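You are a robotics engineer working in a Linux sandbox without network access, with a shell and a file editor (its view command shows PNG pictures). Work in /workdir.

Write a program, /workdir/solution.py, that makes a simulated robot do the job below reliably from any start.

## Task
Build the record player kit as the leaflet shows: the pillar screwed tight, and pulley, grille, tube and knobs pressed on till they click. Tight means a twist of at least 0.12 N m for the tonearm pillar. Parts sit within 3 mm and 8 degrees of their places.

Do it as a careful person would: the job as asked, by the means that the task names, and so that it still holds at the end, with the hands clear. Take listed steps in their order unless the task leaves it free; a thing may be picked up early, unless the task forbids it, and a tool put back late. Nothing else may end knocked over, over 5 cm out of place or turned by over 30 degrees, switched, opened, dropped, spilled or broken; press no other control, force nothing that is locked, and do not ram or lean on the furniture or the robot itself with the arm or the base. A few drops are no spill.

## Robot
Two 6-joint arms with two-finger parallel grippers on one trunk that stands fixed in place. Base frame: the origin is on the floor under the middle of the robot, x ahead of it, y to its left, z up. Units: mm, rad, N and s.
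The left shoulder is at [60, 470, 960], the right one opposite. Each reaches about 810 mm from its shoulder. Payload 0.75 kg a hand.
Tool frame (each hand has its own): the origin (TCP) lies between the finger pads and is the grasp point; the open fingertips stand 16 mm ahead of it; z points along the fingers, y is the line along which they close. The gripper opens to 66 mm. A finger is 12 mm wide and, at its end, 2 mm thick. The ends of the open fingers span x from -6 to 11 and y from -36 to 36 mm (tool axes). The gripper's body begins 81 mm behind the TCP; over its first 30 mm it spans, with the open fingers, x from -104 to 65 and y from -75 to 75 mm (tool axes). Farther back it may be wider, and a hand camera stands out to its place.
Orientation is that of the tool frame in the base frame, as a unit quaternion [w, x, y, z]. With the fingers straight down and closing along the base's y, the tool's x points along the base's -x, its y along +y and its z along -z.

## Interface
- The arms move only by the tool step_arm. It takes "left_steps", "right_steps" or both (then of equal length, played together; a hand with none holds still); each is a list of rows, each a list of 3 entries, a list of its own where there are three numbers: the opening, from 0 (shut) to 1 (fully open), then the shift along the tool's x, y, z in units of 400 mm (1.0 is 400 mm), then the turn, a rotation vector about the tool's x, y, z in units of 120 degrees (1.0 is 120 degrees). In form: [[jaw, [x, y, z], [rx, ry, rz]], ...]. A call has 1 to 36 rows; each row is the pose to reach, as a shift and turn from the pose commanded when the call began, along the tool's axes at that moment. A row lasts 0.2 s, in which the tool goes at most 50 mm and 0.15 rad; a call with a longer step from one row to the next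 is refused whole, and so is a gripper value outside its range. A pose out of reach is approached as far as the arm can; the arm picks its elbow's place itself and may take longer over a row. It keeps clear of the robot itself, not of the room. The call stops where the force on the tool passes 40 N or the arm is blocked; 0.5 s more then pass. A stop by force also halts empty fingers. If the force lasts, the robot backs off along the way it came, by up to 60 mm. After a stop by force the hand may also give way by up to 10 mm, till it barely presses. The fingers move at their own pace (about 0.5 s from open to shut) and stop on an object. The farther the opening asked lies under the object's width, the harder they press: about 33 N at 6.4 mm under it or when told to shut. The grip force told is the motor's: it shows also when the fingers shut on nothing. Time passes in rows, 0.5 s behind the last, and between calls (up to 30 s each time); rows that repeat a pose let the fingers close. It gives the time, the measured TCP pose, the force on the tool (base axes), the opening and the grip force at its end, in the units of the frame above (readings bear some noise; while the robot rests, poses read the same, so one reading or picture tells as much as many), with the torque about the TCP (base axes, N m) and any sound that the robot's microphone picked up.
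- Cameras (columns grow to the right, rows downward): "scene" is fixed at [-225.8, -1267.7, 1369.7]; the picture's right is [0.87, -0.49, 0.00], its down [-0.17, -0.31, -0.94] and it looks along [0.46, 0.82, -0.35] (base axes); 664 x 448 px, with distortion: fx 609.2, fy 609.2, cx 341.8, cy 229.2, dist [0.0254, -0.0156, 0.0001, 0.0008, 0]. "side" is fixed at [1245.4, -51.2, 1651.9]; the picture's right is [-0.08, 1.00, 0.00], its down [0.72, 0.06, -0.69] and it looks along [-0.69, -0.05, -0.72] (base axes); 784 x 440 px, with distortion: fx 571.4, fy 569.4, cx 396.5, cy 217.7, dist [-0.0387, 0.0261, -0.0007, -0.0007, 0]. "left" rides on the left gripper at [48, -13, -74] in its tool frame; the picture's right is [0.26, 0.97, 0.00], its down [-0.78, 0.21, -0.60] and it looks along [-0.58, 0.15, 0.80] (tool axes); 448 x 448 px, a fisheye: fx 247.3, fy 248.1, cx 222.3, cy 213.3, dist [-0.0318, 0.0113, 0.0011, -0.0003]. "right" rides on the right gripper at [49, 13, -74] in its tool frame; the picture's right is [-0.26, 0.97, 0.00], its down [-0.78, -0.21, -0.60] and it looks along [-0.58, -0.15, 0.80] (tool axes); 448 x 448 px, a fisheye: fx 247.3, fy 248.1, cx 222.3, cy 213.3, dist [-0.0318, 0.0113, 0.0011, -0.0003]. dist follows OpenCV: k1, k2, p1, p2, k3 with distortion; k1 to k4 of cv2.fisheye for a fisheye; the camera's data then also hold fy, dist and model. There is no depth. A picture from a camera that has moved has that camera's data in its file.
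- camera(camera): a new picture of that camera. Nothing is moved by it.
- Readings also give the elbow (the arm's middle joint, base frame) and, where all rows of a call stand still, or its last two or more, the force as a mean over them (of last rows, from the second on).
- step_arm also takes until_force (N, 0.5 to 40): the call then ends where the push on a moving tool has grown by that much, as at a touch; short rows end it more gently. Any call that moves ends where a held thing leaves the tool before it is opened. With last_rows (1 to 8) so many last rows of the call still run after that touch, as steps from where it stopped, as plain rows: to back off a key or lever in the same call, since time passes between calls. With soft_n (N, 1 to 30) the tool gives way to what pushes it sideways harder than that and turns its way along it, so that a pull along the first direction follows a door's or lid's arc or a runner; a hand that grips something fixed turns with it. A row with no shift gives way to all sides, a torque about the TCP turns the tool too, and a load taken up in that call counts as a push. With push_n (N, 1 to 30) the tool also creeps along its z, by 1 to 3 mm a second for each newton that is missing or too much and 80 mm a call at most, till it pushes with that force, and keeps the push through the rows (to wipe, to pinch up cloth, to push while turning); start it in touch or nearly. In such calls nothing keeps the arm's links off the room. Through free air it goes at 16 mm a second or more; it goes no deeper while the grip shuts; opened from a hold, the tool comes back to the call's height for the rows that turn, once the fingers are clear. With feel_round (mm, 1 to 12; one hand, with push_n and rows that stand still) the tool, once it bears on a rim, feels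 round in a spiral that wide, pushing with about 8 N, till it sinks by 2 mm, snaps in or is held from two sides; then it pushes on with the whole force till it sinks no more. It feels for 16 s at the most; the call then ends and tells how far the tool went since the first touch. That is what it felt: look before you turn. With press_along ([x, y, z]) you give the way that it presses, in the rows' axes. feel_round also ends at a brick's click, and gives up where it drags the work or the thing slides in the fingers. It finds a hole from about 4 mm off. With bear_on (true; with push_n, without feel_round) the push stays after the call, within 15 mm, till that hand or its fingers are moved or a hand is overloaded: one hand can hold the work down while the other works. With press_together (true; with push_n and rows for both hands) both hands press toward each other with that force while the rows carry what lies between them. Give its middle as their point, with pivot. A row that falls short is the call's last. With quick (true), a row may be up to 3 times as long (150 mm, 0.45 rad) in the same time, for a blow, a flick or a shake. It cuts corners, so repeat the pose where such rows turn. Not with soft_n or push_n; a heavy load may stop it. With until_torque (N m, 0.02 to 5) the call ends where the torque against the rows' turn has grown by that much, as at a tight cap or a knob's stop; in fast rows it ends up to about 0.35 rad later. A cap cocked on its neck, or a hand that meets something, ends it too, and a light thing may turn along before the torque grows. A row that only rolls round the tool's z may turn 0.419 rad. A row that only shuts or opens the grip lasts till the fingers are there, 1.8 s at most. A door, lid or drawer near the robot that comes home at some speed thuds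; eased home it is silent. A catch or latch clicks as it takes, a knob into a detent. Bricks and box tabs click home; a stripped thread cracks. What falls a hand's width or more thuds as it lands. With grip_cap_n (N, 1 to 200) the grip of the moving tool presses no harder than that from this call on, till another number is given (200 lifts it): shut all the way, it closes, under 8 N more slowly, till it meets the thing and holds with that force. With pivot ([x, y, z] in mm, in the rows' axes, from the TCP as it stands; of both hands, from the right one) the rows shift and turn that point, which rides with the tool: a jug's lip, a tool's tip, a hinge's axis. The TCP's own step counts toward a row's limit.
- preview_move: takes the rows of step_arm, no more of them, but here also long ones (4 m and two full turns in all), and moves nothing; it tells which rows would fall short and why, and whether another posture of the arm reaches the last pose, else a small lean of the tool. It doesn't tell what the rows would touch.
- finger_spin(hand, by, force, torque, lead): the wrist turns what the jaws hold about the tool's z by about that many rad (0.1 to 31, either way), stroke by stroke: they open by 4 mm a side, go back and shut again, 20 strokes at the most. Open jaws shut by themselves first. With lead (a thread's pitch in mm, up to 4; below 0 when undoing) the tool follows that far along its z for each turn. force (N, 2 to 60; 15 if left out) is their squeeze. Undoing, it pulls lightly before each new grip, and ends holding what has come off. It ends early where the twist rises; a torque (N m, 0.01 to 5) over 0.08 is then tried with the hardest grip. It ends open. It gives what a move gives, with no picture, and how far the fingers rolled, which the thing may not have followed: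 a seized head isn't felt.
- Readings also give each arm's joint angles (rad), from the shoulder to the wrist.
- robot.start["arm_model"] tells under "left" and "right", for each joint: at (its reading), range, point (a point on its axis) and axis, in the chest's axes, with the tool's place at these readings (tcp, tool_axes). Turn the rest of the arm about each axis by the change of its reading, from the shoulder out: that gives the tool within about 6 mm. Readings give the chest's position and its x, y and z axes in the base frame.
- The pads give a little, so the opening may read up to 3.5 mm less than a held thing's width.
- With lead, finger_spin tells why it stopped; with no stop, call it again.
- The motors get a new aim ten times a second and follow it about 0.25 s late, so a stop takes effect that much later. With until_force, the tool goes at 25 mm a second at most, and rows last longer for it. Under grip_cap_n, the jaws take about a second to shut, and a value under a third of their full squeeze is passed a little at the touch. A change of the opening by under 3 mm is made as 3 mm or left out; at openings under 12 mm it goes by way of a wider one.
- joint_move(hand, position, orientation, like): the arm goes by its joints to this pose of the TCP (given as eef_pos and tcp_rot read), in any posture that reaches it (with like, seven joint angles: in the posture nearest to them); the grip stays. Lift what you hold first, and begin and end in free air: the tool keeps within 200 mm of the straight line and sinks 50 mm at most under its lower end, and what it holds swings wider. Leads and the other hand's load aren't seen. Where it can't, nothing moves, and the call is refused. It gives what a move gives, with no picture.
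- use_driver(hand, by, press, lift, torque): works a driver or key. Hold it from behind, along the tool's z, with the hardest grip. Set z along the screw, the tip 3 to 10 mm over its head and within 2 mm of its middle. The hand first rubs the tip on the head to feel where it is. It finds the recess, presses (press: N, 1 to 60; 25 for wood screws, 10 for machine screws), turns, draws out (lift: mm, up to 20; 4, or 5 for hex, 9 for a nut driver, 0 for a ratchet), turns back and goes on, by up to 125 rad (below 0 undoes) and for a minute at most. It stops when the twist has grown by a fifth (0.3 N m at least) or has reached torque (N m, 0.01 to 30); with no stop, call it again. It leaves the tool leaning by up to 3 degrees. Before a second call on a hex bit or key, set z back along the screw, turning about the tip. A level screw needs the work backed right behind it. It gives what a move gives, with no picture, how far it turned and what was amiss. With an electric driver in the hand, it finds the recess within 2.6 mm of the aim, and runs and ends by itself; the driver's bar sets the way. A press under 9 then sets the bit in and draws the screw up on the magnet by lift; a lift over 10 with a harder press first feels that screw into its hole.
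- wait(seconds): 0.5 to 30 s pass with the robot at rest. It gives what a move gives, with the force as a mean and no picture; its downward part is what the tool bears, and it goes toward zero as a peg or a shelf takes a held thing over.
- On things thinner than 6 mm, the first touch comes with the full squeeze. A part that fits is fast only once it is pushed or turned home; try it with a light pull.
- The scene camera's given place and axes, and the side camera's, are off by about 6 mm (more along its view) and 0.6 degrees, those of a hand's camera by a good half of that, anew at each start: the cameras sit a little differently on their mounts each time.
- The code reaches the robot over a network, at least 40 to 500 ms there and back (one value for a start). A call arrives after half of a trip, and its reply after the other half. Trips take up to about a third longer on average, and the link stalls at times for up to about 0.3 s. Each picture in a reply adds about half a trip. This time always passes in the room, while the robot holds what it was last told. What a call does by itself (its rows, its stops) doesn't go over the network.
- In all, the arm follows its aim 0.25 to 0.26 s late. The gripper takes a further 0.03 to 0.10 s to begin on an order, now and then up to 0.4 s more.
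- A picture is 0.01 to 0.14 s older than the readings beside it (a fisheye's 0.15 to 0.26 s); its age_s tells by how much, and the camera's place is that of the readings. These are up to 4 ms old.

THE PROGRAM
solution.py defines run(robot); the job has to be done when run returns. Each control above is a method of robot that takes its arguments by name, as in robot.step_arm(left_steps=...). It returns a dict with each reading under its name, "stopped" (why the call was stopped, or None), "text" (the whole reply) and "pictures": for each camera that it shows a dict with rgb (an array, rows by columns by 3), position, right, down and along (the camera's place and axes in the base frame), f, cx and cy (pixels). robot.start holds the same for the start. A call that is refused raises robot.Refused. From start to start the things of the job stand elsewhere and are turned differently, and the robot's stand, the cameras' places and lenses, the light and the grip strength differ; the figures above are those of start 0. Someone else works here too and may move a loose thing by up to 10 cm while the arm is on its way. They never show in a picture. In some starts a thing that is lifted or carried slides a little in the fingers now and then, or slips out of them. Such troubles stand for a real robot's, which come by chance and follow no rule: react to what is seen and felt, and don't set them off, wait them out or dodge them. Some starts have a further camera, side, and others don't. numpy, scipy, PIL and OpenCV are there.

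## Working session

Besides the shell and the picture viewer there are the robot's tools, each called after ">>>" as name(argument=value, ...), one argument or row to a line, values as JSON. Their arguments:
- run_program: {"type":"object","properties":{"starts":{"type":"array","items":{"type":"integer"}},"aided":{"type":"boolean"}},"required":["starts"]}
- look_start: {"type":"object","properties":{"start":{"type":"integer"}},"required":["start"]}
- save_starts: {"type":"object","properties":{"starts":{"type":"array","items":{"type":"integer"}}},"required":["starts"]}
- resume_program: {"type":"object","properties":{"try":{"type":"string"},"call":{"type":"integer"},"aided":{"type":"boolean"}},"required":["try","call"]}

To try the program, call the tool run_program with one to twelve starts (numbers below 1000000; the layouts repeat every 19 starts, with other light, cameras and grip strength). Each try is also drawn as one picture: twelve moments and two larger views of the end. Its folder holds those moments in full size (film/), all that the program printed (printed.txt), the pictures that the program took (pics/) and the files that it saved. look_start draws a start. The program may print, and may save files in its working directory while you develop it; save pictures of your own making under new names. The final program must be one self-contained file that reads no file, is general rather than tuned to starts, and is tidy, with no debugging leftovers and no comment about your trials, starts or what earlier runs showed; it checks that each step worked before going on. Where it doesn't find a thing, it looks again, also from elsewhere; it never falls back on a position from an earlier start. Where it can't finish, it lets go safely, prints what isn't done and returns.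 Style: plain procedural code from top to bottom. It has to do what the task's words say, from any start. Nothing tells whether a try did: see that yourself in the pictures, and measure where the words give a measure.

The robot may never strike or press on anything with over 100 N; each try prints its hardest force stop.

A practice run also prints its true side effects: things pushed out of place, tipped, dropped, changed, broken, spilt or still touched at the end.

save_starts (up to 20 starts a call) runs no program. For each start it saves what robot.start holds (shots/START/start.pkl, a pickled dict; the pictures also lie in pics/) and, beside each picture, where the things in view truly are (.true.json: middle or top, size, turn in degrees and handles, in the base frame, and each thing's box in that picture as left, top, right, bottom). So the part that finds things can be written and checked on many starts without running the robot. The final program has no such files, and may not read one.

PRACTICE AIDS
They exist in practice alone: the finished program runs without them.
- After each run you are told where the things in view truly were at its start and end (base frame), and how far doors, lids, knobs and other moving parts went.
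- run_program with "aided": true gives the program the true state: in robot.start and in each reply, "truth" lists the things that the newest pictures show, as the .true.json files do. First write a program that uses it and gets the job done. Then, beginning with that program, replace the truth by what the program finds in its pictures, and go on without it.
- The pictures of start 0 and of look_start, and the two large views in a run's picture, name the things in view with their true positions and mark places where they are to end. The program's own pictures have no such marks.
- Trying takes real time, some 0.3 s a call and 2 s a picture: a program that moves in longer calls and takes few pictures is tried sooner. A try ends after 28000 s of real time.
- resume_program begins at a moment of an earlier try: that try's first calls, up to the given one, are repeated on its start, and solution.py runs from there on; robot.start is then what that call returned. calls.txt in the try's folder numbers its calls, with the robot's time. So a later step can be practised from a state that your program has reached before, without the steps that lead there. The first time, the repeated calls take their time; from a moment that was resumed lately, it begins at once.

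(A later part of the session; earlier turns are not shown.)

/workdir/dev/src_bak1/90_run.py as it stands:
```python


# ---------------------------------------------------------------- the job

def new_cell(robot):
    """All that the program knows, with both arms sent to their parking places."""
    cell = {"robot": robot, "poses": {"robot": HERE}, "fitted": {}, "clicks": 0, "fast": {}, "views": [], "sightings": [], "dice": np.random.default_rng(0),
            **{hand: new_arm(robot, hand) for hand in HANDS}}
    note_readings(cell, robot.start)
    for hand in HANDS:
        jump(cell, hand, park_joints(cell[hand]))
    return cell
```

```bash
cd /workdir && wc -l src/*.py && cat src/90_run.py && cat dev/tail_a.py
```

```text
   306 src/10_arm.py
   139 src/20_shapes.py
   134 src/25_kit.py
   229 src/30_vision.py
    90 src/40_calibration.py
   229 src/45_finding.py
   194 src/50_moving.py
   204 src/60_planning.py
   434 src/70_handling.py
   185 src/90_run.py
  2144 total


# ---------------------------------------------------------------- the job

STEPS = ("survey", "plinth", *KIT)
EXPOSED = {"idler", "hub", "platter", "adapter", "rest", "tonearm", "counterweight", "cartridge"}    # parts that a knock may unseat
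STUCK_AFTER = {"bush": 6, "pillar": 3}    # after so many tries these parts are left as they are, since they don't come out again
PATIENCE = 24                             # how many actions a step may take


def new_cell(robot):
    """All that the program knows."""
    cell = {
        "robot": robot, "dice": np.random.default_rng(0), "clicks": 0,
        "views": [], "sightings": [],    # of the survey
        "poses": {"robot": HERE},        # of the things whose places are known
        "last seen": {},                 # places of the other parts
        "fitted": {},                    # poses of the parts on the plinth, in its frame
        "unchecked": set(),              # those of them that need a look
        "fast": Counter(),               # whether a part has clicked or is tight
        "amiss": {},                     # whether a part was left short of its place
        "failed": [],                    # tool poses that haven't served in the present step
        "done": set(), "searches": Counter(), "pressed": Counter(),
        **{hand: new_arm(robot, hand) for hand in HANDS}}
    note_readings(cell, robot.start)
    return cell


def seek(cell, name):
    """Look for a part round the place where it was last seen, farther afield each time. Whatever else has moved there is found anew."""
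    poses, last = cell["poses"], cell["last seen"].get(name)
    cell["searches"][name] += 1
    if cell["searches"][name] == 1 and last is not None and KIT[name]["parent"] in cell["done"]:
        if length((last - middle(name, seat_of(cell, name)))[:2]) < 30 + radius_of(name) / 2:
            cell["fitted"][name] = inverse(poses["plinth"]) @ seat_of(cell, name)
            set_plinth(cell, poses["plinth"])
            inspect(cell, name)
            if name in poses:
                return
    views, radius = [], 130 * cell["searches"][name] ** 2
    for hand in HANDS:
        places = np.array([place for place in reachable_field(cell, hand) if nearest_hand(cell, place) == hand
                           and (last is None or length((place - last)[:2]) < radius)])
        if len(places) > 5:
            views += look_over(cell, hand, places, 2 + len(places) // 35)
    for view in best_views(views, poses["plinth"][:3, 3], 130, 1):
        track_plinth(cell, view)
    for tray in TRAYS:
        showing = best_views(views, poses[tray][:3, 3], 120, 4)
        if showing:
            moved_tray = find_furniture(cell, tray, showing, poses[tray][:3, 3])
            if agreement(showing, SHAPES[tray], moved_tray) > 1.3 * agreement(showing, SHAPES[tray], poses[tray]):
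                poses[tray] = moved_tray
    for other in KIT.keys() & poses.keys() - cell["fitted"].keys():
        showing = best_views(views, middle(other, poses[other]), radius_of(other), 3)
        if len(showing) == 3 and not still_there(cell, other, showing):
            forget(cell, other)
    for other in SEARCH_ORDER:
        if other not in poses:
            spot(cell, other, views, LIKELY if cell["searches"][other] < 2 else EXPECTED)


def draw_plinth_near(cell):
    """Take the next action that brings the plinth into easy reach."""
    stands, in_the_way = plan_way(cell)
    lost = [name for name in KIT if name not in cell["poses"] and cell["searches"][name] < 2]
    if lost:
        seek(cell, lost[0])
    elif length((stands[-1] - stands[0])[:3, 3]) < 40 or cell["pressed"]["plinth"] > 4:
        cell["done"].add("plinth")
    elif in_the_way:
        holds, widths, poor = holds_of(in_the_way[0])
        plan = best_grasp(cell, in_the_way[0], holds, widths, dict.fromkeys(HANDS, poor))
        pick_up(cell, in_the_way[0], plan)
        put_aside(dict(cell, poses={**cell["poses"], "plinth 1": stands[len(stands) // 2], "plinth 2": stands[-1]}), plan["hand"])
    else:
        cell["pressed"]["plinth"] += 1
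        slide_plinth(cell, stands)


def carry(cell, name):
    """Take a part to its seat, or to the next stop on the way there."""
    plan = plan_pick(cell, name)
    hand = plan["hand"]
    pick_up(cell, name, plan)
    pose, final = plan_put(cell, hand, plan["stops"])
    if not final:
        put_down(cell, hand, pose)
    elif name == "cartridge":
        hold_down(cell, hand, pose @ inverse(cell[hand]["held pose"]))
        put_in(cell, hand, pose)
        press(cell, name)
    else:
        put_in(cell, hand, pose)


def install(cell, name):
    """Take the next action toward a part's sitting home in its seat."""
    kit, pressed = KIT[name], cell["pressed"][name]
    aside, proud, lean = seat_error(cell, name) if name in cell["fitted"] else (np.inf,) * 3
    entered = aside < 6 and proud < kit["depth"] - 1.5 and lean < 0.3
    leeway = 1.3 if name == "bush" and pressed < 4 else 2.8 if pressed or name == "counterweight" else 2
    home = (cell["fast"][name] or not (kit["click"] or name == "pillar")) and np.hypot(aside, proud) < 2.8 and proud < leeway and lean < 0.12
    if name not in cell["poses"]:
        seek(cell, name)
    elif home or entered and pressed >= STUCK_AFTER.get(name, np.inf):
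        cell["done"].add(name)
        cell["failed"].clear()
        cell["amiss"][name] = not home
        if home and kit["round"]:
            cell["fitted"][name] = inverse(cell["poses"]["plinth"]) @ seat_of(cell, name)
            set_plinth(cell, cell["poses"]["plinth"])
        if name == STEPS[-1]:
            cell["unchecked"] |= EXPOSED
    elif name == "pulley" and pressed > (proud > 0) and proud < 1.5 and lean < 0.3:    # it clicks only one way up
        cell["fitted"][name] = flipped(name, cell["fitted"][name])
        set_plinth(cell, cell["poses"]["plinth"])
    elif entered and pressed < STUCK_AFTER.get(name, 3) and name != "counterweight":
        cell["unchecked"].add(name)
        cell["pressed"][name] += 1
        (screw_tight if name == "pillar" else press)(cell, name)
    else:
        cell["unchecked"].add(name)
        carry(cell, name)


def empty_hands(cell):
    """Take both hands off the work, and lay aside what they still hold."""
    ease_off(cell)
    for hand in HANDS:
        arm = cell[hand]
        if arm["held"] and arm["width"] > 2.5:
            put_aside(cell, hand)
        elif arm["held"]:
            let_go(cell, hand)


def build(cell):
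    """Work through the steps, one action at a time. After a setback the work so far is checked and, if need be, done again."""
    actions, shaken = Counter(), False
    while max(actions.values(), default=0) < PATIENCE:
        covered = {"idler", "hub"} if "platter" in cell["fitted"] else set()
        unchecked = [name for name in KIT if name in cell["fitted"] and name in cell["unchecked"] - covered]
        step = next((step for step in STEPS if step not in cell["done"]), None)
        if not step and not unchecked:
            return
        try:
            empty_hands(cell)
            if shaken and step != "survey":
                locate_plinth(cell, active_hand(cell, cell["poses"]["plinth"][:3, 3]))
                shaken = False
            elif unchecked:
                cell["done"].discard(unchecked[0])
                inspect(cell, unchecked[0])
            else:
                actions[step] += 1
                if step == "survey":
                    survey(cell)
                    cell["done"].add(step)
                elif step == "plinth":
                    draw_plinth_near(cell)
                else:
                    install(cell, step)
        except (Setback, cell["robot"].Refused) as trouble:
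            print("Setback:", trouble)
            actions[step] += 1
            shaken = True
            cell["failed"] += [cell[hand]["tool"] for hand in HANDS if not cell[hand]["parked"]]
            if any(cell[hand]["held"] and floor_at(cell, cell[hand]["tool"][:3, 3]) > TABLE + TRAY_HEIGHT for hand in HANDS):
                cell["unchecked"] |= EXPOSED


def run(robot):
    cell = new_cell(robot)
    try:
        for hand in HANDS:
            jump(cell, hand, park_joints(cell[hand]))
        build(cell)
        empty_hands(cell)
    except (Setback, robot.Refused) as trouble:
        print("Stopped:", trouble)
    for hand in HANDS:
        park(cell, hand)
    left = [name for name in KIT if name not in cell["done"] or cell["amiss"][name]]
    print("Not done: " + ", ".join(left) if left else "The record player is built.")


def run(robot, real=run):
    import sys,traceback;sys.path.insert(0,'/workdir/dev');import hooks
    G=globals();hooks.wrap(robot,G);cell=hooks.resume(robot,G);hooks.spies(G);G['PATIENCE']=14
    try:
        if cell is None: return real(robot)
        exec(open('/workdir/dev/pre.py').read())
        build(cell)
    except Exception:
        print('CRASH',traceback.format_exc())
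```

```bash
cd /workdir && sed -n 1,330p src/70_handling.py
```

```text
# ---------------------------------------------------------------- keeping track of the work

def assembly(cell, without=None):
    """The shape of the plinth with the parts on it."""
    return join(SHAPES["plinth"], *[moved(shape_of(name), place) for name, place in cell["fitted"].items() if name != without])


def forget(cell, name):
    """Drop what is known of a part and of those that sit on it."""
    if name in cell["poses"]:
        cell["last seen"][name] = middle(name, cell["poses"].pop(name))
    cell["fitted"].pop(name, None)
    cell["done"].discard(name)
    for other in [other for other in cell["fitted"] if KIT[other]["parent"] == name]:
        forget(cell, other)


def set_plinth(cell, pose):
    plinth = on_table(*pose[:2, 3], heading(pose[:3, 0]))
    cell["poses"].update({name: plinth @ place for name, place in cell["fitted"].items()}, plinth=plinth)


def held_solids(arm):
    return placed(shape_of(arm["held"])["solids"], arm["tool"] @ arm["held pose"]) if arm["held"] else NO_SOLIDS


def track_plinth(cell, view):
    """The pose in which a view shows the plinth, which may have been moved, or None if it doesn't show it."""
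    shape, blockers = assembly(cell), np.concatenate([held_solids(cell[view["hand"]]), SHAPES["robot"]["solids"]])
    best, seen = LIKELY, None
    for guess in plinth_guesses(cell, view):
        pose = refine([view], shape, guess, stiffness([0.004, 0.004, 0.05], [10, 10, 2]), blockers, (14, 8, 5, 3, 2, 1.5))[0]
        score = agreement([view], shape, pose, blockers)
        if score > best:
            best, seen = 1.15 * score, pose
        if score > SURE:
            break
    if seen is not None:
        set_plinth(cell, seen)
    return seen


def locate_plinth(cell, hand):
    """Look for the plinth, from elsewhere if it doesn't show from where the hand is."""
    view = look(cell, hand)
    for _ in range(4):
        if track_plinth(cell, view) is not None:
            return
        view = look_over(cell, hand, ring_round(cell["poses"]["plinth"][:3, 3], 150), 1, level(cell["dice"].uniform(0, 7, 1)) + 2 * UP)[0]
    raise Setback("the plinth doesn't show")


def approach(cell, hand, tool):
    """Go to a place above a tool pose on the plinth and look. Gives that pose as this hand must take it."""
    arm, hold = cell[hand], inverse(cell["poses"]["plinth"]) @ tool
    arm["jaw"] = JAW_OPEN
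    travel(cell, hand, joints_for(arm, offset(tool, STANDOFF * UP)))
    plinth = track_plinth(cell, look(cell, hand))
    if plinth is None or length((plinth @ hold - tool)[:3, 3]) > 15:
        raise Setback("the plinth is not where it was")
    return plinth @ hold


# ---------------------------------------------------------------- sliding the plinth

PLINTH_DRAG = 11.0


def slide_plinth(cell, stands):
    """Draw the empty plinth through these poses by a web beside one of its holes."""
    hand, hold, width, stands = plan_slide(cell, stands)
    arm, poses = cell[hand], cell["poses"]
    tool = approach(cell, hand, poses["plinth"] @ hold)
    grasp(cell, hand, tool, "plinth", width, WEB_SPAN)
    hold = inverse(poses["plinth"]) @ arm["tool"]
    for start, end in zip(stands, stands[1:]):
        push = PLINTH_DRAG * unit(end[:3, 3] - start[:3, 3]) + 2 * UP
        if length(push - arm["push"]) > 2:
            set_push(cell, hand, push)
        if arm["width"] < width - 8 or not glide(cell, hand, end @ hold, 15):
            break
        set_plinth(cell, arm["tool"] @ inverse(hold))
    set_push(cell, hand, 0 * UP)
    set_jaw(cell, hand, arm["width"] + SPARE + 4)
    back_off(cell, hand, 70)
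    locate_plinth(cell, hand)


# ---------------------------------------------------------------- handling parts

CLOSE_UP = (12, 8, 5, 3, 2)    # how far from their expected places the edges of a near part are sought, in pixels
CHAMFER = 0.6                  # how far off the outline of a near part may seem for the light on its chamfers


def set_jaw(cell, hand, opening):
    cell[hand]["jaw"] = opening
    hold_still(cell, hand, 2)


def set_push(cell, hand, push):
    """Let the tool push with this force from where it is."""
    arm = cell[hand]
    arm["push"], arm["way"] = push, np.zeros(6)
    return play(cell, hand, np.linspace(arm["aim"], arm["joints"] + sag(arm, arm["joints"]), 3)[1:])


def grasp(cell, hand, tool, name, width, span):
    """Bring the tool to a pose along its fingers, and shut them on a thing that is from width to span wide."""
    arm = cell[hand]
    arm["jaw"] = span + SPARE
    glide(cell, hand, tool @ shift(0, 0, -24), afresh=True)
    steer(cell, hand, tool, PINCH, tool[:3, 2], 5, 4.5)
    set_jaw(cell, hand, 0)
    if not width - 4.5 < arm["width"] < span + 5.5:
        let_go(cell, hand)
        raise Setback(f"the fingers missed the {name}")


def back_off(cell, hand, distance):
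    arm = cell[hand]
    glide(cell, hand, arm["tool"] @ shift(0, 0, -distance), 15)
    if arm["astray"]:
        jump(cell, hand, arm["joints"])


def pick_up(cell, name, plan):
    """Look closely at a part and take it as planned."""
    hand, shape, expected = plan["hand"], shape_of(name), cell["poses"][name]
    arm = cell[hand]
    if np.isinf(plan["cost"]):
        (forget if name in cell["fitted"] else rake)(cell, name)
        raise Setback(f"the {name} couldn't be taken as it lay")
    arm["jaw"] = JAW_OPEN
    travel(cell, hand, joints_for(arm, plan["tool"] @ shift(0, 0, -STANDOFF)))
    view = look(cell, hand)
    others = near(obstacles(cell, (name, *TRAYS)), middle(name, expected), 120)
    seen = refine([view], shape, expected, gliding(name, expected, 0.008, 1.5), others, CLOSE_UP, CHAMFER)[0]
    threaded = name == "counterweight" and name in cell["fitted"] and seat_error(cell, name)[0] < 6
    forget(cell, name)
    if agreement([view], shape, seen, others) < EXPECTED:
        raise Setback(f"the {name} is not where it was")
    grasp(cell, hand, seen @ inverse(expected) @ plan["tool"], name, plan["width"], plan["span"])
    arm["held"], arm["held pose"], arm["grip"] = name, inverse(plan["hold"]), plan["width"]
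    cell["searches"][name] = cell["pressed"][name] = 0
    if threaded:
        glide(cell, hand, offset(arm["tool"], 32 * seat_of(cell, name)[:3, 2]), 6)
    glide(cell, hand, offset(arm["tool"], (35 + radius_of(name) / 2) * UP), 12, afresh=True)
    if name == "platter":    # it swings square to the fingers
        sight_held(cell, look(cell, hand))


def rake(cell, name):
    """Draw a part toward a free place, with the shut fingers hooked over it as far as they reach."""
    pose, nail = cell["poses"][name], np.array([8.5, 0, FINGERTIP[2]])
    centre, hull = middle(name, pose), transform(pose, shape_of(name)["hull"])
    hand = nearest_hand(cell, centre)
    arm, way = cell[hand], (free_place(cell, (hand,), name) - centre) * [1, 1, 0]
    bearing, height = heading(centre - arm["shoulder"][:3, 3]), hull[:, 2].max() - centre[2]
    forget(cell, name)
    behind, leans = np.reshape(np.meshgrid(np.arange(0, ((centre - hull) @ unit(way)).max() + 7, 1.5), np.arange(0, 1.1, 0.02)), (2, -1))
    tools = tool_pose(centre + (height - 3) * UP - np.outer(behind, unit(way)), bearing, leans) @ shift(*-nail)
    good = within_limits(joints_for(arm, tools) + [0, 0, 0, 0, 0.12, 0]) & (clearance(obstacles(cell), tools, hand_points(0), 3) > 0)
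    if not good.any() or length(way) < 60:
        return
    best = np.where(good, behind - 10 * leans, -np.inf).argmax()
    arm["jaw"] = cell["searches"][name] = 0
    travel(cell, hand, joints_for(arm, offset(tools[best], STANDOFF * UP)))
    glide(cell, hand, offset(tools[best], 15 * UP), afresh=True)
    steer(cell, hand, offset(tools[best], -height * UP), nail, -UP, 3, 3)
    glide(cell, hand, tool_pose(transform(arm["tool"], nail) + 50 * unit(way), bearing, 0.8 * leans[best]) @ shift(*-nail), 5)
    glide(cell, hand, offset(arm["tool"], STANDOFF * UP), afresh=True)


def let_go(cell, hand):
    arm = cell[hand]
    arm["held"], arm["jaw"] = None, arm["width"] + SPARE + 1
    hold_still(cell, hand, 2)
    back_off(cell, hand, STANDOFF)


def sight_held(cell, view):
    """Correct where the held part lies in the hand, in which it may have slipped. The tilt of a short part shows only from its side."""
    arm = cell[view["hand"]]
    shape, pose = shape_of(arm["held"]), arm["held pose"]
    pinch = shift(*-PINCH) @ pose
    lever = np.kron(np.eye(2), pinch[:3, :3])
    lever[3:, :3] = np.cross(pinch[:3, 3], pinch[:3, :3].T).T
    broadside = length(np.cross(unit(arm["mount"][:3, 3] - PINCH), pose[:3, 2]))
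    swing = 0.01 + 0.1 * broadside ** 4 + 0.03 * (radius_of(arm["held"]) > 28)
    trust = lever.T @ stiffness([0.004, swing, 0.004], [1.5, 0.4, 1.5]) @ lever
    slips = [HERE, *turn("y", [-0.5, -0.22, 0.22, 0.5]), *shift([-5, 5, 0, 0], 0, [0, 0, -5, 5])]
    fits = [refine([view], shape, view["tool"] @ shift(*PINCH) @ slip @ pinch, trust, NO_SOLIDS, CLOSE_UP, CHAMFER)[0] for slip in slips]
    scores = [agreement([view], shape, fit) + 0.12 * (slip is HERE) for fit, slip in zip(fits, slips)]
    arm["held pose"] = inverse(view["tool"]) @ fits[np.argmax(scores)]


def put_down(cell, hand, pose):
    """Lay the held part on the table."""
    arm = cell[hand]
    name = arm["held"]
    travel(cell, hand, joints_for(arm, offset(pose @ inverse(arm["held pose"]), 40 * UP)))
    sight_held(cell, look(cell, hand))
    tool = pose @ inverse(arm["held pose"])
    glide(cell, hand, offset(tool, 20 * UP), 14, afresh=True)
    steer(cell, hand, offset(tool, -4 * UP), PINCH, -UP, 3.5, 2.5)
    let_go(cell, hand)
    cell["poses"][name] = pose


def put_aside(cell, hand):
    """Lay the held part on a free patch of the table, at rest if its hold allows that. It has to be looked for then."""
    arm = cell[hand]
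    name, arm["grip"] = arm["held"], arm["width"]
    resting = (staging_poses(cell, (hand,), name)[:, None] @ spins_of(name)).reshape(-1, 4, 4)
    as_held = set_down(name, turn("z", spaced(-np.pi, np.pi, 0.3)) @ arm["tool"] @ arm["held pose"], free_place(cell, (hand,), name), TABLE)
    poses = np.vstack([as_held, resting])
    costs = awkwardness(cell, hand, offset(poses @ inverse(arm["held pose"]), 3 * UP), np.array([arm["grip"]]), ())
    costs[:len(as_held)] += 3
    put_down(cell, hand, poses[costs.argmin()])
    forget(cell, name)


def peek_pose(cell, hand, tool, spot):
    """The tool pose nearest to a given one from which the camera sees a spot past the fingers and the held part."""
    arm = cell[hand]
    view = dict(arm["open view"], joints=arm["joints"], width=arm["width"])
    place_view(arm, view)
    tools = offset(tool, (np.arange(0, 250, 12)[:, None, None] * level(np.arange(16) * np.pi / 8)).reshape(-1, 3))
    tools = tools[within_limits(joints_for(arm, tools)) & (clearance(obstacles(cell), tools, carried_points(arm), 12) > 10)]
    for peek in tools:
        points = transform(arm["tool"] @ inverse(peek), ring_round(spot, 14))
        if sample(view["free"], project(view, points)).all() and not hidden(held_solids(arm), view["pose"][:3, 3], points).any():
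            return peek
    return tool


# ---------------------------------------------------------------- fitting parts

SNUG = 0.17     # N m as read: a little more than the wrist's own friction
TIGHT = 0.26    # that friction and the twist that is asked for


def lead_in(cell, hand, goal, axis):
    """Edge the held part toward its goal, and feel round for the way in where it bears on a rim. Tells whether it went in."""
    arm, kit = cell[hand], KIT[cell[hand]["held"]]
    depth, point, tool = kit["depth"], arm["held pose"][:3, 3], goal @ inverse(arm["held pose"])
    short = depth - 5.5 + steer(cell, hand, offset(tool, (5.5 - depth) * axis), point, axis, 1.8, 2.5)
    print("entry", transform(arm["tool"], point) - goal[:3, 3] + depth * axis, cell["reply"][hand + "_ft_force"])
    sunk = 0.0
    if short > depth - 4.8:
        hold_still(cell, hand, 2, push_n=4, feel_round=4, press_along=(axis @ arm["read"][:3, :3]).tolist())
        jump(cell, hand, arm["joints"])
        miss = goal[:3, 3] - transform(arm["tool"], point)
        sunk = short - miss @ axis
        print("felt", transform(arm["tool"], point) - goal[:3, 3] + depth * axis, cell["reply"][hand + "_ft_force"])
        if short - sunk > depth - (4 if sunk < 2 else 1.5) or length(np.cross(miss, axis)) > 8:
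            return False
    beyond = 0 if kit["parent"] == "tonearm" else 3
    short = steer(cell, hand, offset(arm["tool"], (short - sunk + beyond) * axis), point, axis, 3.5, 5) - beyond
    print("left", transform(arm["tool"], point) - goal[:3, 3], cell["reply"][hand + "_ft_force"])
    return axis[2] < -0.5 or short < 6


def pressing_costs(cell, hand, name, opening, beside=0.0):
    """Tool poses that set the fingertips on top of a part, at its middle or beside it, and their costs."""
    body = placed(shape_of(name)["solids"], cell["poses"][name])[-1 if name == "tube" else 0]
    spot = body["frame"][:3, 3] + body["frame"][:3, 2] * np.sign(body["frame"][2, 2]) * body["half"][2] + beside
    bearings, leans, spins = np.reshape(np.meshgrid(spaced(0, 2 * np.pi, 0.3), np.arange(0, 0.9, 0.12), np.arange(4) * np.pi / 2), (3, -1))
    tools = tool_pose(spot, bearings, leans, spins) @ shift(*-FINGERTIP)
    return tools, (awkwardness(cell, hand, tools, np.array([opening]), (name,)) + joints_for(cell[hand], tools)[:, 1] + 3 * leans ** 2
                   + opening * np.abs(tools[:, 2, 1]) / 2 + 3 * np.abs(tools[:, :2, 0] @ body["frame"][:2, 2]))


def touch(cell, hand, tool, opening):
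    """Lower the fingertips onto a part on the plinth."""
    tool = approach(cell, hand, tool)
    set_jaw(cell, hand, opening)
    glide(cell, hand, offset(tool, 15 * UP), afresh=True)
    steer(cell, hand, offset(tool, -10 * UP), FINGERTIP, -UP, 3.5, 4)


def hold_down(cell, hand, tool):
    """Let the other hand bear on the tonearm's hub, so that this one can press at a tool pose without tipping the tonearm."""
    helper = OTHER[hand]
    tools, costs = pressing_costs(cell, helper, "tonearm", 0)
    busy = np.concatenate([placed(SHAPES["hand"]["solids"], offset(tool, rise * UP)) for rise in (0, 50)])
    touch(cell, helper, tools[(costs + (50 - clearance(busy, tools, hand_points(JAW_OPEN), 50)) ** 2 / 300).argmin()], 0)
    set_push(cell, helper, -20 * UP)
    cell["poses"]["hand"], cell[helper]["parked"] = cell[helper]["tool"], True


def ease_off(cell):
    """Take back each hand that presses on something."""
    cell["poses"].pop("hand", None)
    for hand in sorted(HANDS, key=lambda hand: cell[hand]["parked"]):
        if cell[hand]["push"].any():
            set_push(cell, hand, 0 * UP)
            let_go(cell, hand)
            cell[hand]["parked"] = False


def press(cell, name):
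    """Press with the fingertips on a part that stands in its seat, harder and harder till it clicks or the force
    is at its limit. A bush that stays cocked is pressed at one side after another."""
    tries = cell["pressed"][name]
    beside = 8 * level(2.1 * tries) * (name == "bush" and 2 < tries < 6)
    opening = 0 if KIT[name]["click"] or beside.any() else min(1.1 * shape_of(name)["solids"]["half"][0, 0], 24)
    hands = [hand for hand in HANDS if not cell[hand]["push"].any()]
    tools, costs = map(np.array, zip(*[pressing_costs(cell, hand, name, opening, beside) for hand in hands]))
    side, best = np.unravel_index(costs.argmin(), costs.shape)
    hand, arm, tool = hands[side], cell[hands[side]], tools[side, best]
    if name == "cartridge" and len(hands) == 2:
        hold_down(cell, hand, tool)
    clicks, lowest = cell["clicks"], transform(tool, FINGERTIP)[2] - seat_error(cell, name)[1] - 6
    if name == "tube":    # its top is round, so it is pushed by its sides
        tool, lowest = approach(cell, hand, offset(tool, -24 * UP)), lowest - 32
        grasp(cell, hand, tool, name, 20, 20)
    else:
        touch(cell, hand, tool, opening)
    force, start = 8, transform(arm["tool"], FINGERTIP)
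    for _ in range(14 if KIT[name]["click"] or name == "bush" else 7):
        force += 4 * (arm["load"] < 31)
        going, tip = set_push(cell, hand, -force * UP), transform(arm["tool"], FINGERTIP)
        if not going or cell["clicks"] > clicks or tip[2] < lowest or length((tip - start)[:2]) > 9:
            break
    print("pressed", force, transform(arm["tool"], FINGERTIP) - transform(tool, FINGERTIP), cell["reply"][hand + "_ft_force"])
    cell["fast"][name] |= cell["clicks"] > clicks
    cell["failed"].append(tool)
```

```bash
cd /workdir && sed -n 331,440p src/70_handling.py && cat src/10_arm.py
```

```text
    ease_off(cell)


def roll(cell, hand, angle):
    """Turn the tool about its fingers. Gives the twist that it then meets."""
    arm = cell[hand]
    play(cell, hand, np.linspace(arm["aim"], arm["aim"] + angle * np.eye(6)[5], int(abs(angle) / 0.4) + 2)[1:])
    return arm["twist"]


def screw_tight(cell, name):
    """Take a part that stands in its threaded hole from straight above, and turn it stroke by stroke till it
    has resisted twice. A stroke slows down where the twist rises, and ends before slipping fingers can wander."""
    grip, width = KIT[name]["grips"][0]
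    tool = tool_pose((seat_of(cell, name) @ grip)[:3, 3] + 3 * UP)
    hand = nearest_hand(cell, tool[:3, 3])
    arm, resisted = cell[hand], 0
    tool = approach(cell, hand, tool @ turn("z", -2.6 - joints_for(arm, tool)[5]))
    for _ in range(7):
        grasp(cell, hand, tool, name, width, width)
        start, twists = transform(arm["tool"], PINCH * UP), [0]
        while resisted < 2 and arm["joints"][5] < 2.1 and len(twists) < 20 and length(transform(arm["tool"], PINCH * UP) - start) < 4:
            twists.append(roll(cell, hand, 0.06 if max(twists[-3:]) > SNUG else 0.4))
            resisted += twists[-1] > TIGHT
        print(twists, to_twist(inverse(tool) @ arm["tool"])[3:], transform(arm["tool"], PINCH * UP) - start)
        if resisted >= 2:
            break
        set_jaw(cell, hand, width + 2 * SPARE)
        roll(cell, hand, -2.8 - arm["joints"][5])
    cell["fast"][name] = resisted >= 2
    let_go(cell, hand)


def sight_seat(cell, view, plinth):
    """Where a view shows the held part's seat, given where it shows the plinth. The tonearm swings, so it is fitted anew."""
    arm = cell[view["hand"]]
    kit = KIT[arm["held"]]
    parent = plinth @ cell["fitted"].get(kit["parent"], HERE)
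    if kit["parent"] == "tonearm":
        parent = refine([view], SHAPES["tonearm"], parent, stiffness([0.002, 0.01, 0.04], [1, 1, 0.2]), held_solids(arm), CLOSE_UP)[0]
        cell["fitted"]["tonearm"] = inverse(plinth) @ parent
    return parent @ kit["seat"]


def put_in(cell, hand, pose):
    """Lead the held part into its seat, trying round it if need be, and let go."""
    arm = cell[hand]
    name, clicks = arm["held"], cell["clicks"]
    kit, seat = KIT[name], seat_of(cell, name)
    spin = inverse(seat) @ pose
    far, close = shift(0, 0, kit["depth"] + np.array([28, 11])) @ spin
    travel(cell, hand, joints_for(arm, peek_pose(cell, hand, seat @ far @ inverse(arm["held pose"]), seat[:3, 3])))
    view = look(cell, hand)
    plinth = track_plinth(cell, view)
    if plinth is None or length((seat_of(cell, name) - seat)[:3, 3]) > 15:
        raise Setback("the plinth is not where it was")
    sight_held(cell, view)
    if name in KNOBS and bore_shown([view], view["tool"] @ flipped(name, arm["held pose"]), NO_SOLIDS) > 0.05:
        raise Setback(f"the {name} is upside down")
    seat = sight_seat(cell, view, plinth)
    travel(cell, hand, joints_for(arm, seat @ far @ inverse(arm["held pose"])))
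    for attempt in range(4):
        glide(cell, hand, seat @ close @ inverse(arm["held pose"]), 14, afresh=True)
        view = look(cell, hand)
        sight_held(cell, view)
        plinth = refine([view], assembly(cell), plinth, stiffness(0.002, 0.6), held_solids(arm))[0]
        seat = sight_seat(cell, view, plinth)
        if lead_in(cell, hand, seat @ shift(*1.2 * np.sqrt(attempt) * level(2.4 * attempt)) @ spin, -seat[:3, 2]):
            cell["fast"][name] = cell["clicks"] > clicks
            let_go(cell, hand)
            cell["fitted"][name] = inverse(plinth) @ seat @ spin
            set_plinth(cell, plinth)
            return
        glide(cell, hand, seat @ far @ inverse(arm["held pose"]), 14, afresh=True)
    raise Setback(f"the {name} doesn't go in")


def inspect(cell, name):
    """Look at a part on the plinth from several sides and note its pose, or forget it if the part isn't there."""
    shape, poses, views = shape_of(name), cell["poses"], []
    centre = middle(name, poses[name])
    for view in look_over(cell, active_hand(cell, centre), ring_round(centre, radius_of(name)), 3, ring_round(UP, 1)):
        plinth = track_plinth(cell, view)
        if plinth is not None:
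            views.append(dict(view, pose=inverse(plinth) @ view["pose"]))
    if not views:
        raise Setback("the plinth is not where it was")
    others, outward = assembly(cell, name)["solids"], (inverse(poses["plinth"]) @ seat_of(cell, name))[:3, 2]
    place = offset(cell["fitted"][name], -seat_error(cell, name)[1] * outward)
    fits = [refine(views, shape, offset(place, proud * outward), stiffness(0.04, 2), others, slack=0.3)[0]
            for proud in np.arange(0, KIT[name]["depth"] + 3, 4)]
    scores = [agreement(views, shape, fit, others) for fit in fits]
    cell["fitted"][name] = fits[np.argmax(scores)]
    set_plinth(cell, poses["plinth"])
    cell["unchecked"].discard(name)
    if max(scores) < EXPECTED:
        forget(cell, name)


def seat_error(cell, name):
    """How far a part lies beside its seat and stands out of it, and how much it leans."""
    pose = inverse(seat_of(cell, name)) @ cell["poses"][name]
    miss = middle(name, pose) - middle(name, HERE)
    return length(miss[:2]), miss[2], np.arccos(min(abs(pose[2, 2]) if KIT[name]["reversible"] else pose[2, 2], 1))
"""Builds the record player kit in the order of its leaflet.

The hand cameras are calibrated on the plinth, the parts are found by fitting their outlines, and the
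plinth is slid into reach. Each part is then picked up, stood upright or handed over where that is
needed, put in its place and checked. Units are mm, rad and N; poses are 4 x 4 matrices.
"""
import itertools
from collections import Counter

import cv2
import numpy as np
from scipy.linalg import block_diag
from scipy.spatial.transform import Rotation

HANDS = ("left", "right")
OTHER = {"left": "right", "right": "left"}
UP = np.array([0.0, 0.0, 1.0])


class Setback(Exception):
    """A step did not work out."""


# ---------------------------------------------------------------- poses

def make_pose(rotation=None, place=(0.0, 0.0, 0.0)):
    """One pose or an array of them, from rotation matrices and places."""
    rotation = np.eye(3) if rotation is None else np.asarray(rotation)
    place = np.asarray(place, float)
    pose = np.zeros(np.broadcast_shapes(rotation.shape[:-2], place.shape[:-1]) + (4, 4))
    pose[..., :3, :3] = rotation
    pose[..., :3, 3] = place
    pose[..., 3, 3] = 1.0
    return pose


def shift(x, y, z):
    return make_pose(None, np.stack(np.broadcast_arrays(x, y, z), -1))


def offset(pose, vector):
    """The pose shifted along the base's axes."""
    return make_pose(None, vector) @ pose


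def turn(axis, angle):
    """Rotation about "x", "y" or "z", for one angle or an array of them."""
    angle = np.asarray(angle, float)
    i, j = {"x": (1, 2), "y": (2, 0), "z": (0, 1)}[axis]
    pose = np.tile(np.eye(4), angle.shape + (1, 1))
    pose[..., i, i] = pose[..., j, j] = np.cos(angle)
    pose[..., j, i] = np.sin(angle)
    pose[..., i, j] = -np.sin(angle)
    return pose


def from_twist(twist):
    """The pose given by a rotation vector and a shift."""
    return make_pose(cv2.Rodrigues(np.array(twist[:3], float))[0], twist[3:6])


def to_twist(pose):
    return np.concatenate([Rotation.from_matrix(pose[..., :3, :3]).as_rotvec(), pose[..., :3, 3]], -1)


def inverse(pose):
    back = np.swapaxes(pose[..., :3, :3], -1, -2)
    return make_pose(back, -(back @ pose[..., :3, 3:])[..., 0])


def transform(pose, points):
    """Points (n, 3) under one pose or an array of them, or one point under one pose."""
    points = np.asarray(points)
    if points.ndim == 1:
        return pose[..., :3, :3] @ points + pose[..., :3, 3]
    return points @ np.swapaxes(pose[..., :3, :3], -1, -2) + pose[..., None, :3, 3]


def dot(a, b):
    return np.einsum("...i,...i->...", a, b)


def length(vector):
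    return np.sqrt(dot(vector, vector))


def unit(vector):
    return vector / (length(vector)[..., None] + 1e-9)


def heading(vector):
    return np.arctan2(vector[..., 1], vector[..., 0])


def tool_pose(place, bearing=0.0, lean=0.0, spin=0.0, roll=0.0):
    """Fingers down, then leaning toward the bearing and spun about their own axis."""
    return (make_pose(None, place) @ turn("z", bearing) @ turn("y", np.pi - np.asarray(lean))
            @ turn("x", roll) @ turn("z", spin))


# ---------------------------------------------------------------- arm model

UPPER_ARM, ELBOW_CROOK, FOREARM, HAND = np.hypot(300, 60), np.arctan2(60, 300), 300.0, 199.6
JOINT_LOW = np.array([-2.0, -0.9, 0.33, -2.3, 0.3, -2.8])
JOINT_HIGH = np.array([2.0, 1.205, 2.7, 2.3, 2.1, 2.8])
JOINT_FRICTION = np.array([4.0, 13.0, 9.0, 2.5, 3.0, 5.0]) / 1000    # rad by which a joint trails its aim
JOINT_SAG = np.array([0.0, 2.8, 3.3, 13.0, 13.0, 60.0]) / 1000        # rad per N m of the arm's own weight
JOINT_STIFFNESS = np.array([43.0, 265.0, 227.0, 78.0, 37.0, 10.4])    # N m per rad
PINCH = np.array([2.5, 0.0, 10.0])                                    # the middle of the fingertips in the tool's frame
FINGERTIP = np.array([3.4, 0.0, 15.9])                                # and their very end


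def arm_frames(joints):
    """The frames of the six joints and of the tool, seen from the shoulder."""
    q = np.moveaxis(np.asarray(joints), -1, 0)
    links = (turn("z", q[0]), turn("y", q[1]), shift(60, 0, 300) @ turn("y", q[2]),
             shift(0, 0, FOREARM) @ turn("z", q[3]), turn("y", q[4]), turn("z", q[5]), shift(0, 0, HAND))
    return list(itertools.accumulate(links, np.matmul))


def solve_joints(pose):
    """The joints that give a tool pose seen from the shoulder; a straight arm where it is too far."""
    wrist = pose[..., :3, 3] - HAND * pose[..., :3, 2]
    bend = np.arccos(np.clip((dot(wrist, wrist) - UPPER_ARM ** 2 - FOREARM ** 2) / (2 * UPPER_ARM * FOREARM), -1, 1))
    rise = (np.arctan2(length(wrist[..., :2]), wrist[..., 2])
            - np.arctan2(FOREARM * np.sin(bend), UPPER_ARM + FOREARM * np.cos(bend)))
    rest = turn("y", -rise - bend) @ turn("z", -heading(wrist)) @ pose
    return np.stack([heading(wrist), rise - ELBOW_CROOK, bend + ELBOW_CROOK, heading(rest[..., :3, 2]),
                     np.arccos(np.clip(rest[..., 2, 2], -1, 1)), np.arctan2(rest[..., 2, 1], -rest[..., 2, 0])], -1)


def tool_at(arm, joints):
    """Where the tool truly is at these joint readings."""
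    return arm["base"] @ arm_frames(joints + arm["offsets"])[-1]


def joints_for(arm, pose):
    """The joint readings at which the tool truly has this pose."""
    return solve_joints(inverse(arm["base"]) @ pose) - arm["offsets"]


def within_limits(joints):
    """Whether the joints are in range, with the hand's housing clear of the forearm."""
    folded = (joints[..., 4] > 1.7) & (np.abs(joints[..., 5]) > 2.2)
    return np.all((joints > JOINT_LOW) & (joints < JOINT_HIGH), -1) & ~folded


def jacobian(joints, point=(0.0, 0.0, 0.0), frame=6):
    """How each joint moves a point that is fixed in one of the arm's frames (3 x 6, mm per rad)."""
    frames = np.array(arm_frames(joints))
    axes = frames[np.arange(6), :3, [2, 1, 1, 2, 1, 2]]
    moves = np.cross(axes, transform(frames[frame], point) - frames[:6, :3, 3])
    return moves.T * (np.arange(6) <= frame)


def sag(arm, joints):
    """How far the joints must be aimed past their readings to bear the arm's weight and to give its push."""
    weights = ((7.8, (36, 0, 180), 1), (7.4, (0, 0, 150), 2), (8.8, (-5, 0, 80), 5))
    own = sum(weight * jacobian(joints, point, frame)[2] for weight, point, frame in weights)
    return (own * JOINT_SAG + arm["push"] @ jacobian(joints + arm["offsets"], PINCH) / JOINT_STIFFNESS) / 1000


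# ---------------------------------------------------------------- motion

JAW_OPEN = 66.0


def read_pose(reply, hand):
    w, x, y, z = reply[hand + "_tcp_rot"]
    return make_pose(Rotation.from_quat([x, y, z, w]).as_matrix(), reply[hand + "_eef_pos"])


def camera_pose(picture):
    axes = np.array([picture["right"], picture["down"], picture["along"]]).T
    return make_pose(Rotation.from_matrix(axes).as_matrix(), picture["position"])


def new_arm(robot, hand):
    """What is known of an arm before it is calibrated."""
    start = robot.start
    shoulder = make_pose(None, np.round(np.add(start["chest position"], start["arm_model"][hand]["point"][1])))
    picture = start["pictures"].get(hand) or robot.camera(camera=hand)["pictures"][hand]
    mount = inverse(read_pose(start, hand)) @ camera_pose(picture)
    return {"hand": hand, "shoulder": shoulder, "given_mount": mount, "base": shoulder, "mount": mount,
            "offsets": np.zeros(6), "errors": np.zeros(17), "jaw": JAW_OPEN, "push": np.zeros(3),
            "way": np.zeros(6), "gain": 0.003, "held": None, "parked": True}


def note_readings(cell, reply):
    cell["reply"] = reply
    cell["clicks"] += any(sound in str(reply.get("heard")) for sound in ("snap", "click"))
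    for hand in HANDS:
        arm = cell[hand]
        arm["read"] = read_pose(reply, hand)
        arm["joints"] = solve_joints(inverse(arm["shoulder"]) @ arm["read"])
        arm["tool"] = tool_at(arm, arm["joints"])
        arm["width"] = reply[hand + "_gripper_width"]
        arm["load"], arm["twist"] = reply[hand + "_ft_force"][2], reply[hand + "_torque"][2]


def jump(cell, hand, joints):
    """Go to these joints by an absolute move, after which the arm's aim is known exactly."""
    arm = cell[hand]
    aim = joints + sag(arm, joints)
    pose = arm["shoulder"] @ arm_frames(aim)[-1]
    x, y, z, w = Rotation.from_matrix(pose[:3, :3]).as_quat().tolist()
    mirror = np.array([-1, 1, 1, -1, 1, -1]) if hand == "left" else 1
    reply = cell["robot"].joint_move(hand=hand, position=pose[:3, 3].tolist(), orientation=[w, x, y, z],
                                     like=np.insert(aim * mirror, 2, 0.0).tolist())
    arm["aim"], arm["way"], arm["astray"] = aim, np.sign(joints - arm["joints"]), False
    note_readings(cell, reply)


def short_steps(start, aims):
    """The aims, with more between them where a step is longer than a row may be."""
    steps, ahead = [start], list(aims)[::-1]
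    while ahead:
        move = to_twist(inverse(arm_frames(steps[-1])[-1]) @ arm_frames(ahead[-1])[-1])
        if length(move[:3]) < (0.146 if np.abs(np.delete(move, 2)).max() > 1e-9 else 0.41) and length(move[3:]) < 49:
            steps.append(ahead.pop())
        else:
            ahead.append((steps[-1] + ahead[-1]) / 2)
    return np.array(steps[1:])


def play(cell, hand, aims, **options):
    """Aim an arm's joints row by row. Tells whether all rows ran in full; if not, the robot has moved the aim itself."""
    arm = cell[hand]
    steps = short_steps(arm["aim"], np.clip(aims, JOINT_LOW - 0.2, JOINT_HIGH + [0.2, 0.01, 0.2, 0.2, 0.08, 0.2]))
    for chunk in np.array_split(steps, -(-len(steps) // 36)):
        moves = to_twist(inverse(arm_frames(arm["aim"])[-1]) @ arm_frames(chunk)[-1])
        rows = [[float(np.clip(arm["jaw"] / JAW_OPEN, 0, 1)), (move[3:] / 400).tolist(), (move[:3] / np.radians(120)).tolist()]
                for move in moves.round(8)]
        note_readings(cell, cell["robot"].step_arm(**{hand + "_steps": rows}, **options))
        cut_short = bool(cell["reply"]["stopped"]) or "out of reach" in cell["reply"]["text"]
        arm["aim"], arm["astray"] = arm["joints"] if cut_short else chunk[-1], arm["astray"] or cut_short
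        check_hold(cell, hand)
        if cut_short:
            return False
    return True


def check_hold(cell, hand):
    """Make sure that the fingers still stand as far apart as the part in them is wide."""
    arm = cell[hand]
    if arm["held"]:
        cell["last seen"][arm["held"]] = arm["tool"][:3, 3]
        if not -4.5 < arm["width"] - arm["grip"] < 3 or "left the tool" in str(cell["reply"]["stopped"]):
            raise Setback(f"the {arm['held']} is not held as it should be")


def aims_along(arm, path, afresh=False):
    """The aims that lead the joints along a path in spite of their sag and friction. Unless they start afresh,
    they keep whatever lead the aim has on the joints beyond these two."""
    aims, last = [], arm["joints"]
    lead = 0 if afresh else arm["aim"] - last - sag(arm, last) - JOINT_FRICTION * arm["way"]
    for joints in path:
        arm["way"] = np.clip(arm["way"] + (joints - last) / 0.0004, -1, 1)
        aims.append(joints + lead + sag(arm, joints) + JOINT_FRICTION * arm["way"])
        last = joints
    return aims


def paced(path, pace):
    """Rows along a finely given path of joints, up to pace mm long, that start and end gently."""
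    poses = arm_frames(path)[-1]
    moves = to_twist(inverse(poses[:-1]) @ poses[1:])
    clock = np.r_[0, np.cumsum(np.maximum(length(moves[:, :3]) / 0.135, length(moves[:, 3:]) / pace) + 1e-9)]
    rows = np.arange(1, int(clock[-1]) + 4)
    speeds = np.minimum(np.minimum(rows / 2, (rows[::-1] / 3) ** 2), 1)
    return np.transpose([np.interp(np.cumsum(speeds) / speeds.sum() * clock[-1], clock, joint) for joint in path.T])


def straight_path(arm, goal, count=21):
    """Joints along the straight way from where the tool is to a goal."""
    twist = to_twist(inverse(arm["tool"]) @ goal)
    return joints_for(arm, np.array([arm["tool"] @ from_twist(twist * share) for share in np.linspace(0, 1, count)]))


def glide(cell, hand, goal, pace=20, afresh=False):
    """Lead the tool straight to a pose. Tells whether nothing stopped it."""
    arm = cell[hand]
    return play(cell, hand, aims_along(arm, paced(straight_path(arm, goal), pace), afresh))


def steer(cell, hand, goal, point, axis, pace, force):
    """Edge a point of the tool along an axis to its goal, a step at a time, while the wrist keeps it in line.
    It gives up where the tool bears down with some force or falls behind. Gives how far the point still has to go."""
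    arm, ease, across = cell[hand], np.array([0, 0, 0.02, 1, 1, 0]), np.eye(3) - np.outer(axis, axis)
    miss = transform(goal, point) - transform(arm["tool"], point)
    due, free_loads = miss @ axis, [max(arm["load"], 2)]
    while 0.6 < miss @ axis < due + 12 - 10 * axis[2] and arm["load"] < np.median(free_loads) + force:
        before, stride = miss @ axis, np.clip(miss @ axis, 1.5, pace)
        moves = across @ jacobian(arm["joints"] + arm["offsets"], point)
        sideways = 0.45 * ease * (np.linalg.solve(moves * ease @ moves.T + 200 * np.eye(3), across @ miss) @ moves)
        onward = joints_for(arm, offset(arm["tool"], stride * axis)) - arm["joints"]
        due -= stride if play(cell, hand, [arm["aim"] + onward + np.clip(sideways, -0.01, 0.01)]) else np.inf
        miss = transform(goal, point) - transform(arm["tool"], point)
        if before - miss @ axis > 0.6 * stride:
            free_loads.append(arm["load"])
    return miss @ axis


def park_joints(arm):
    side = np.sign(arm["shoulder"][1, 3])
    return joints_for(arm, tool_pose([350, 520 * side, 1000], 0.17 * side))
```

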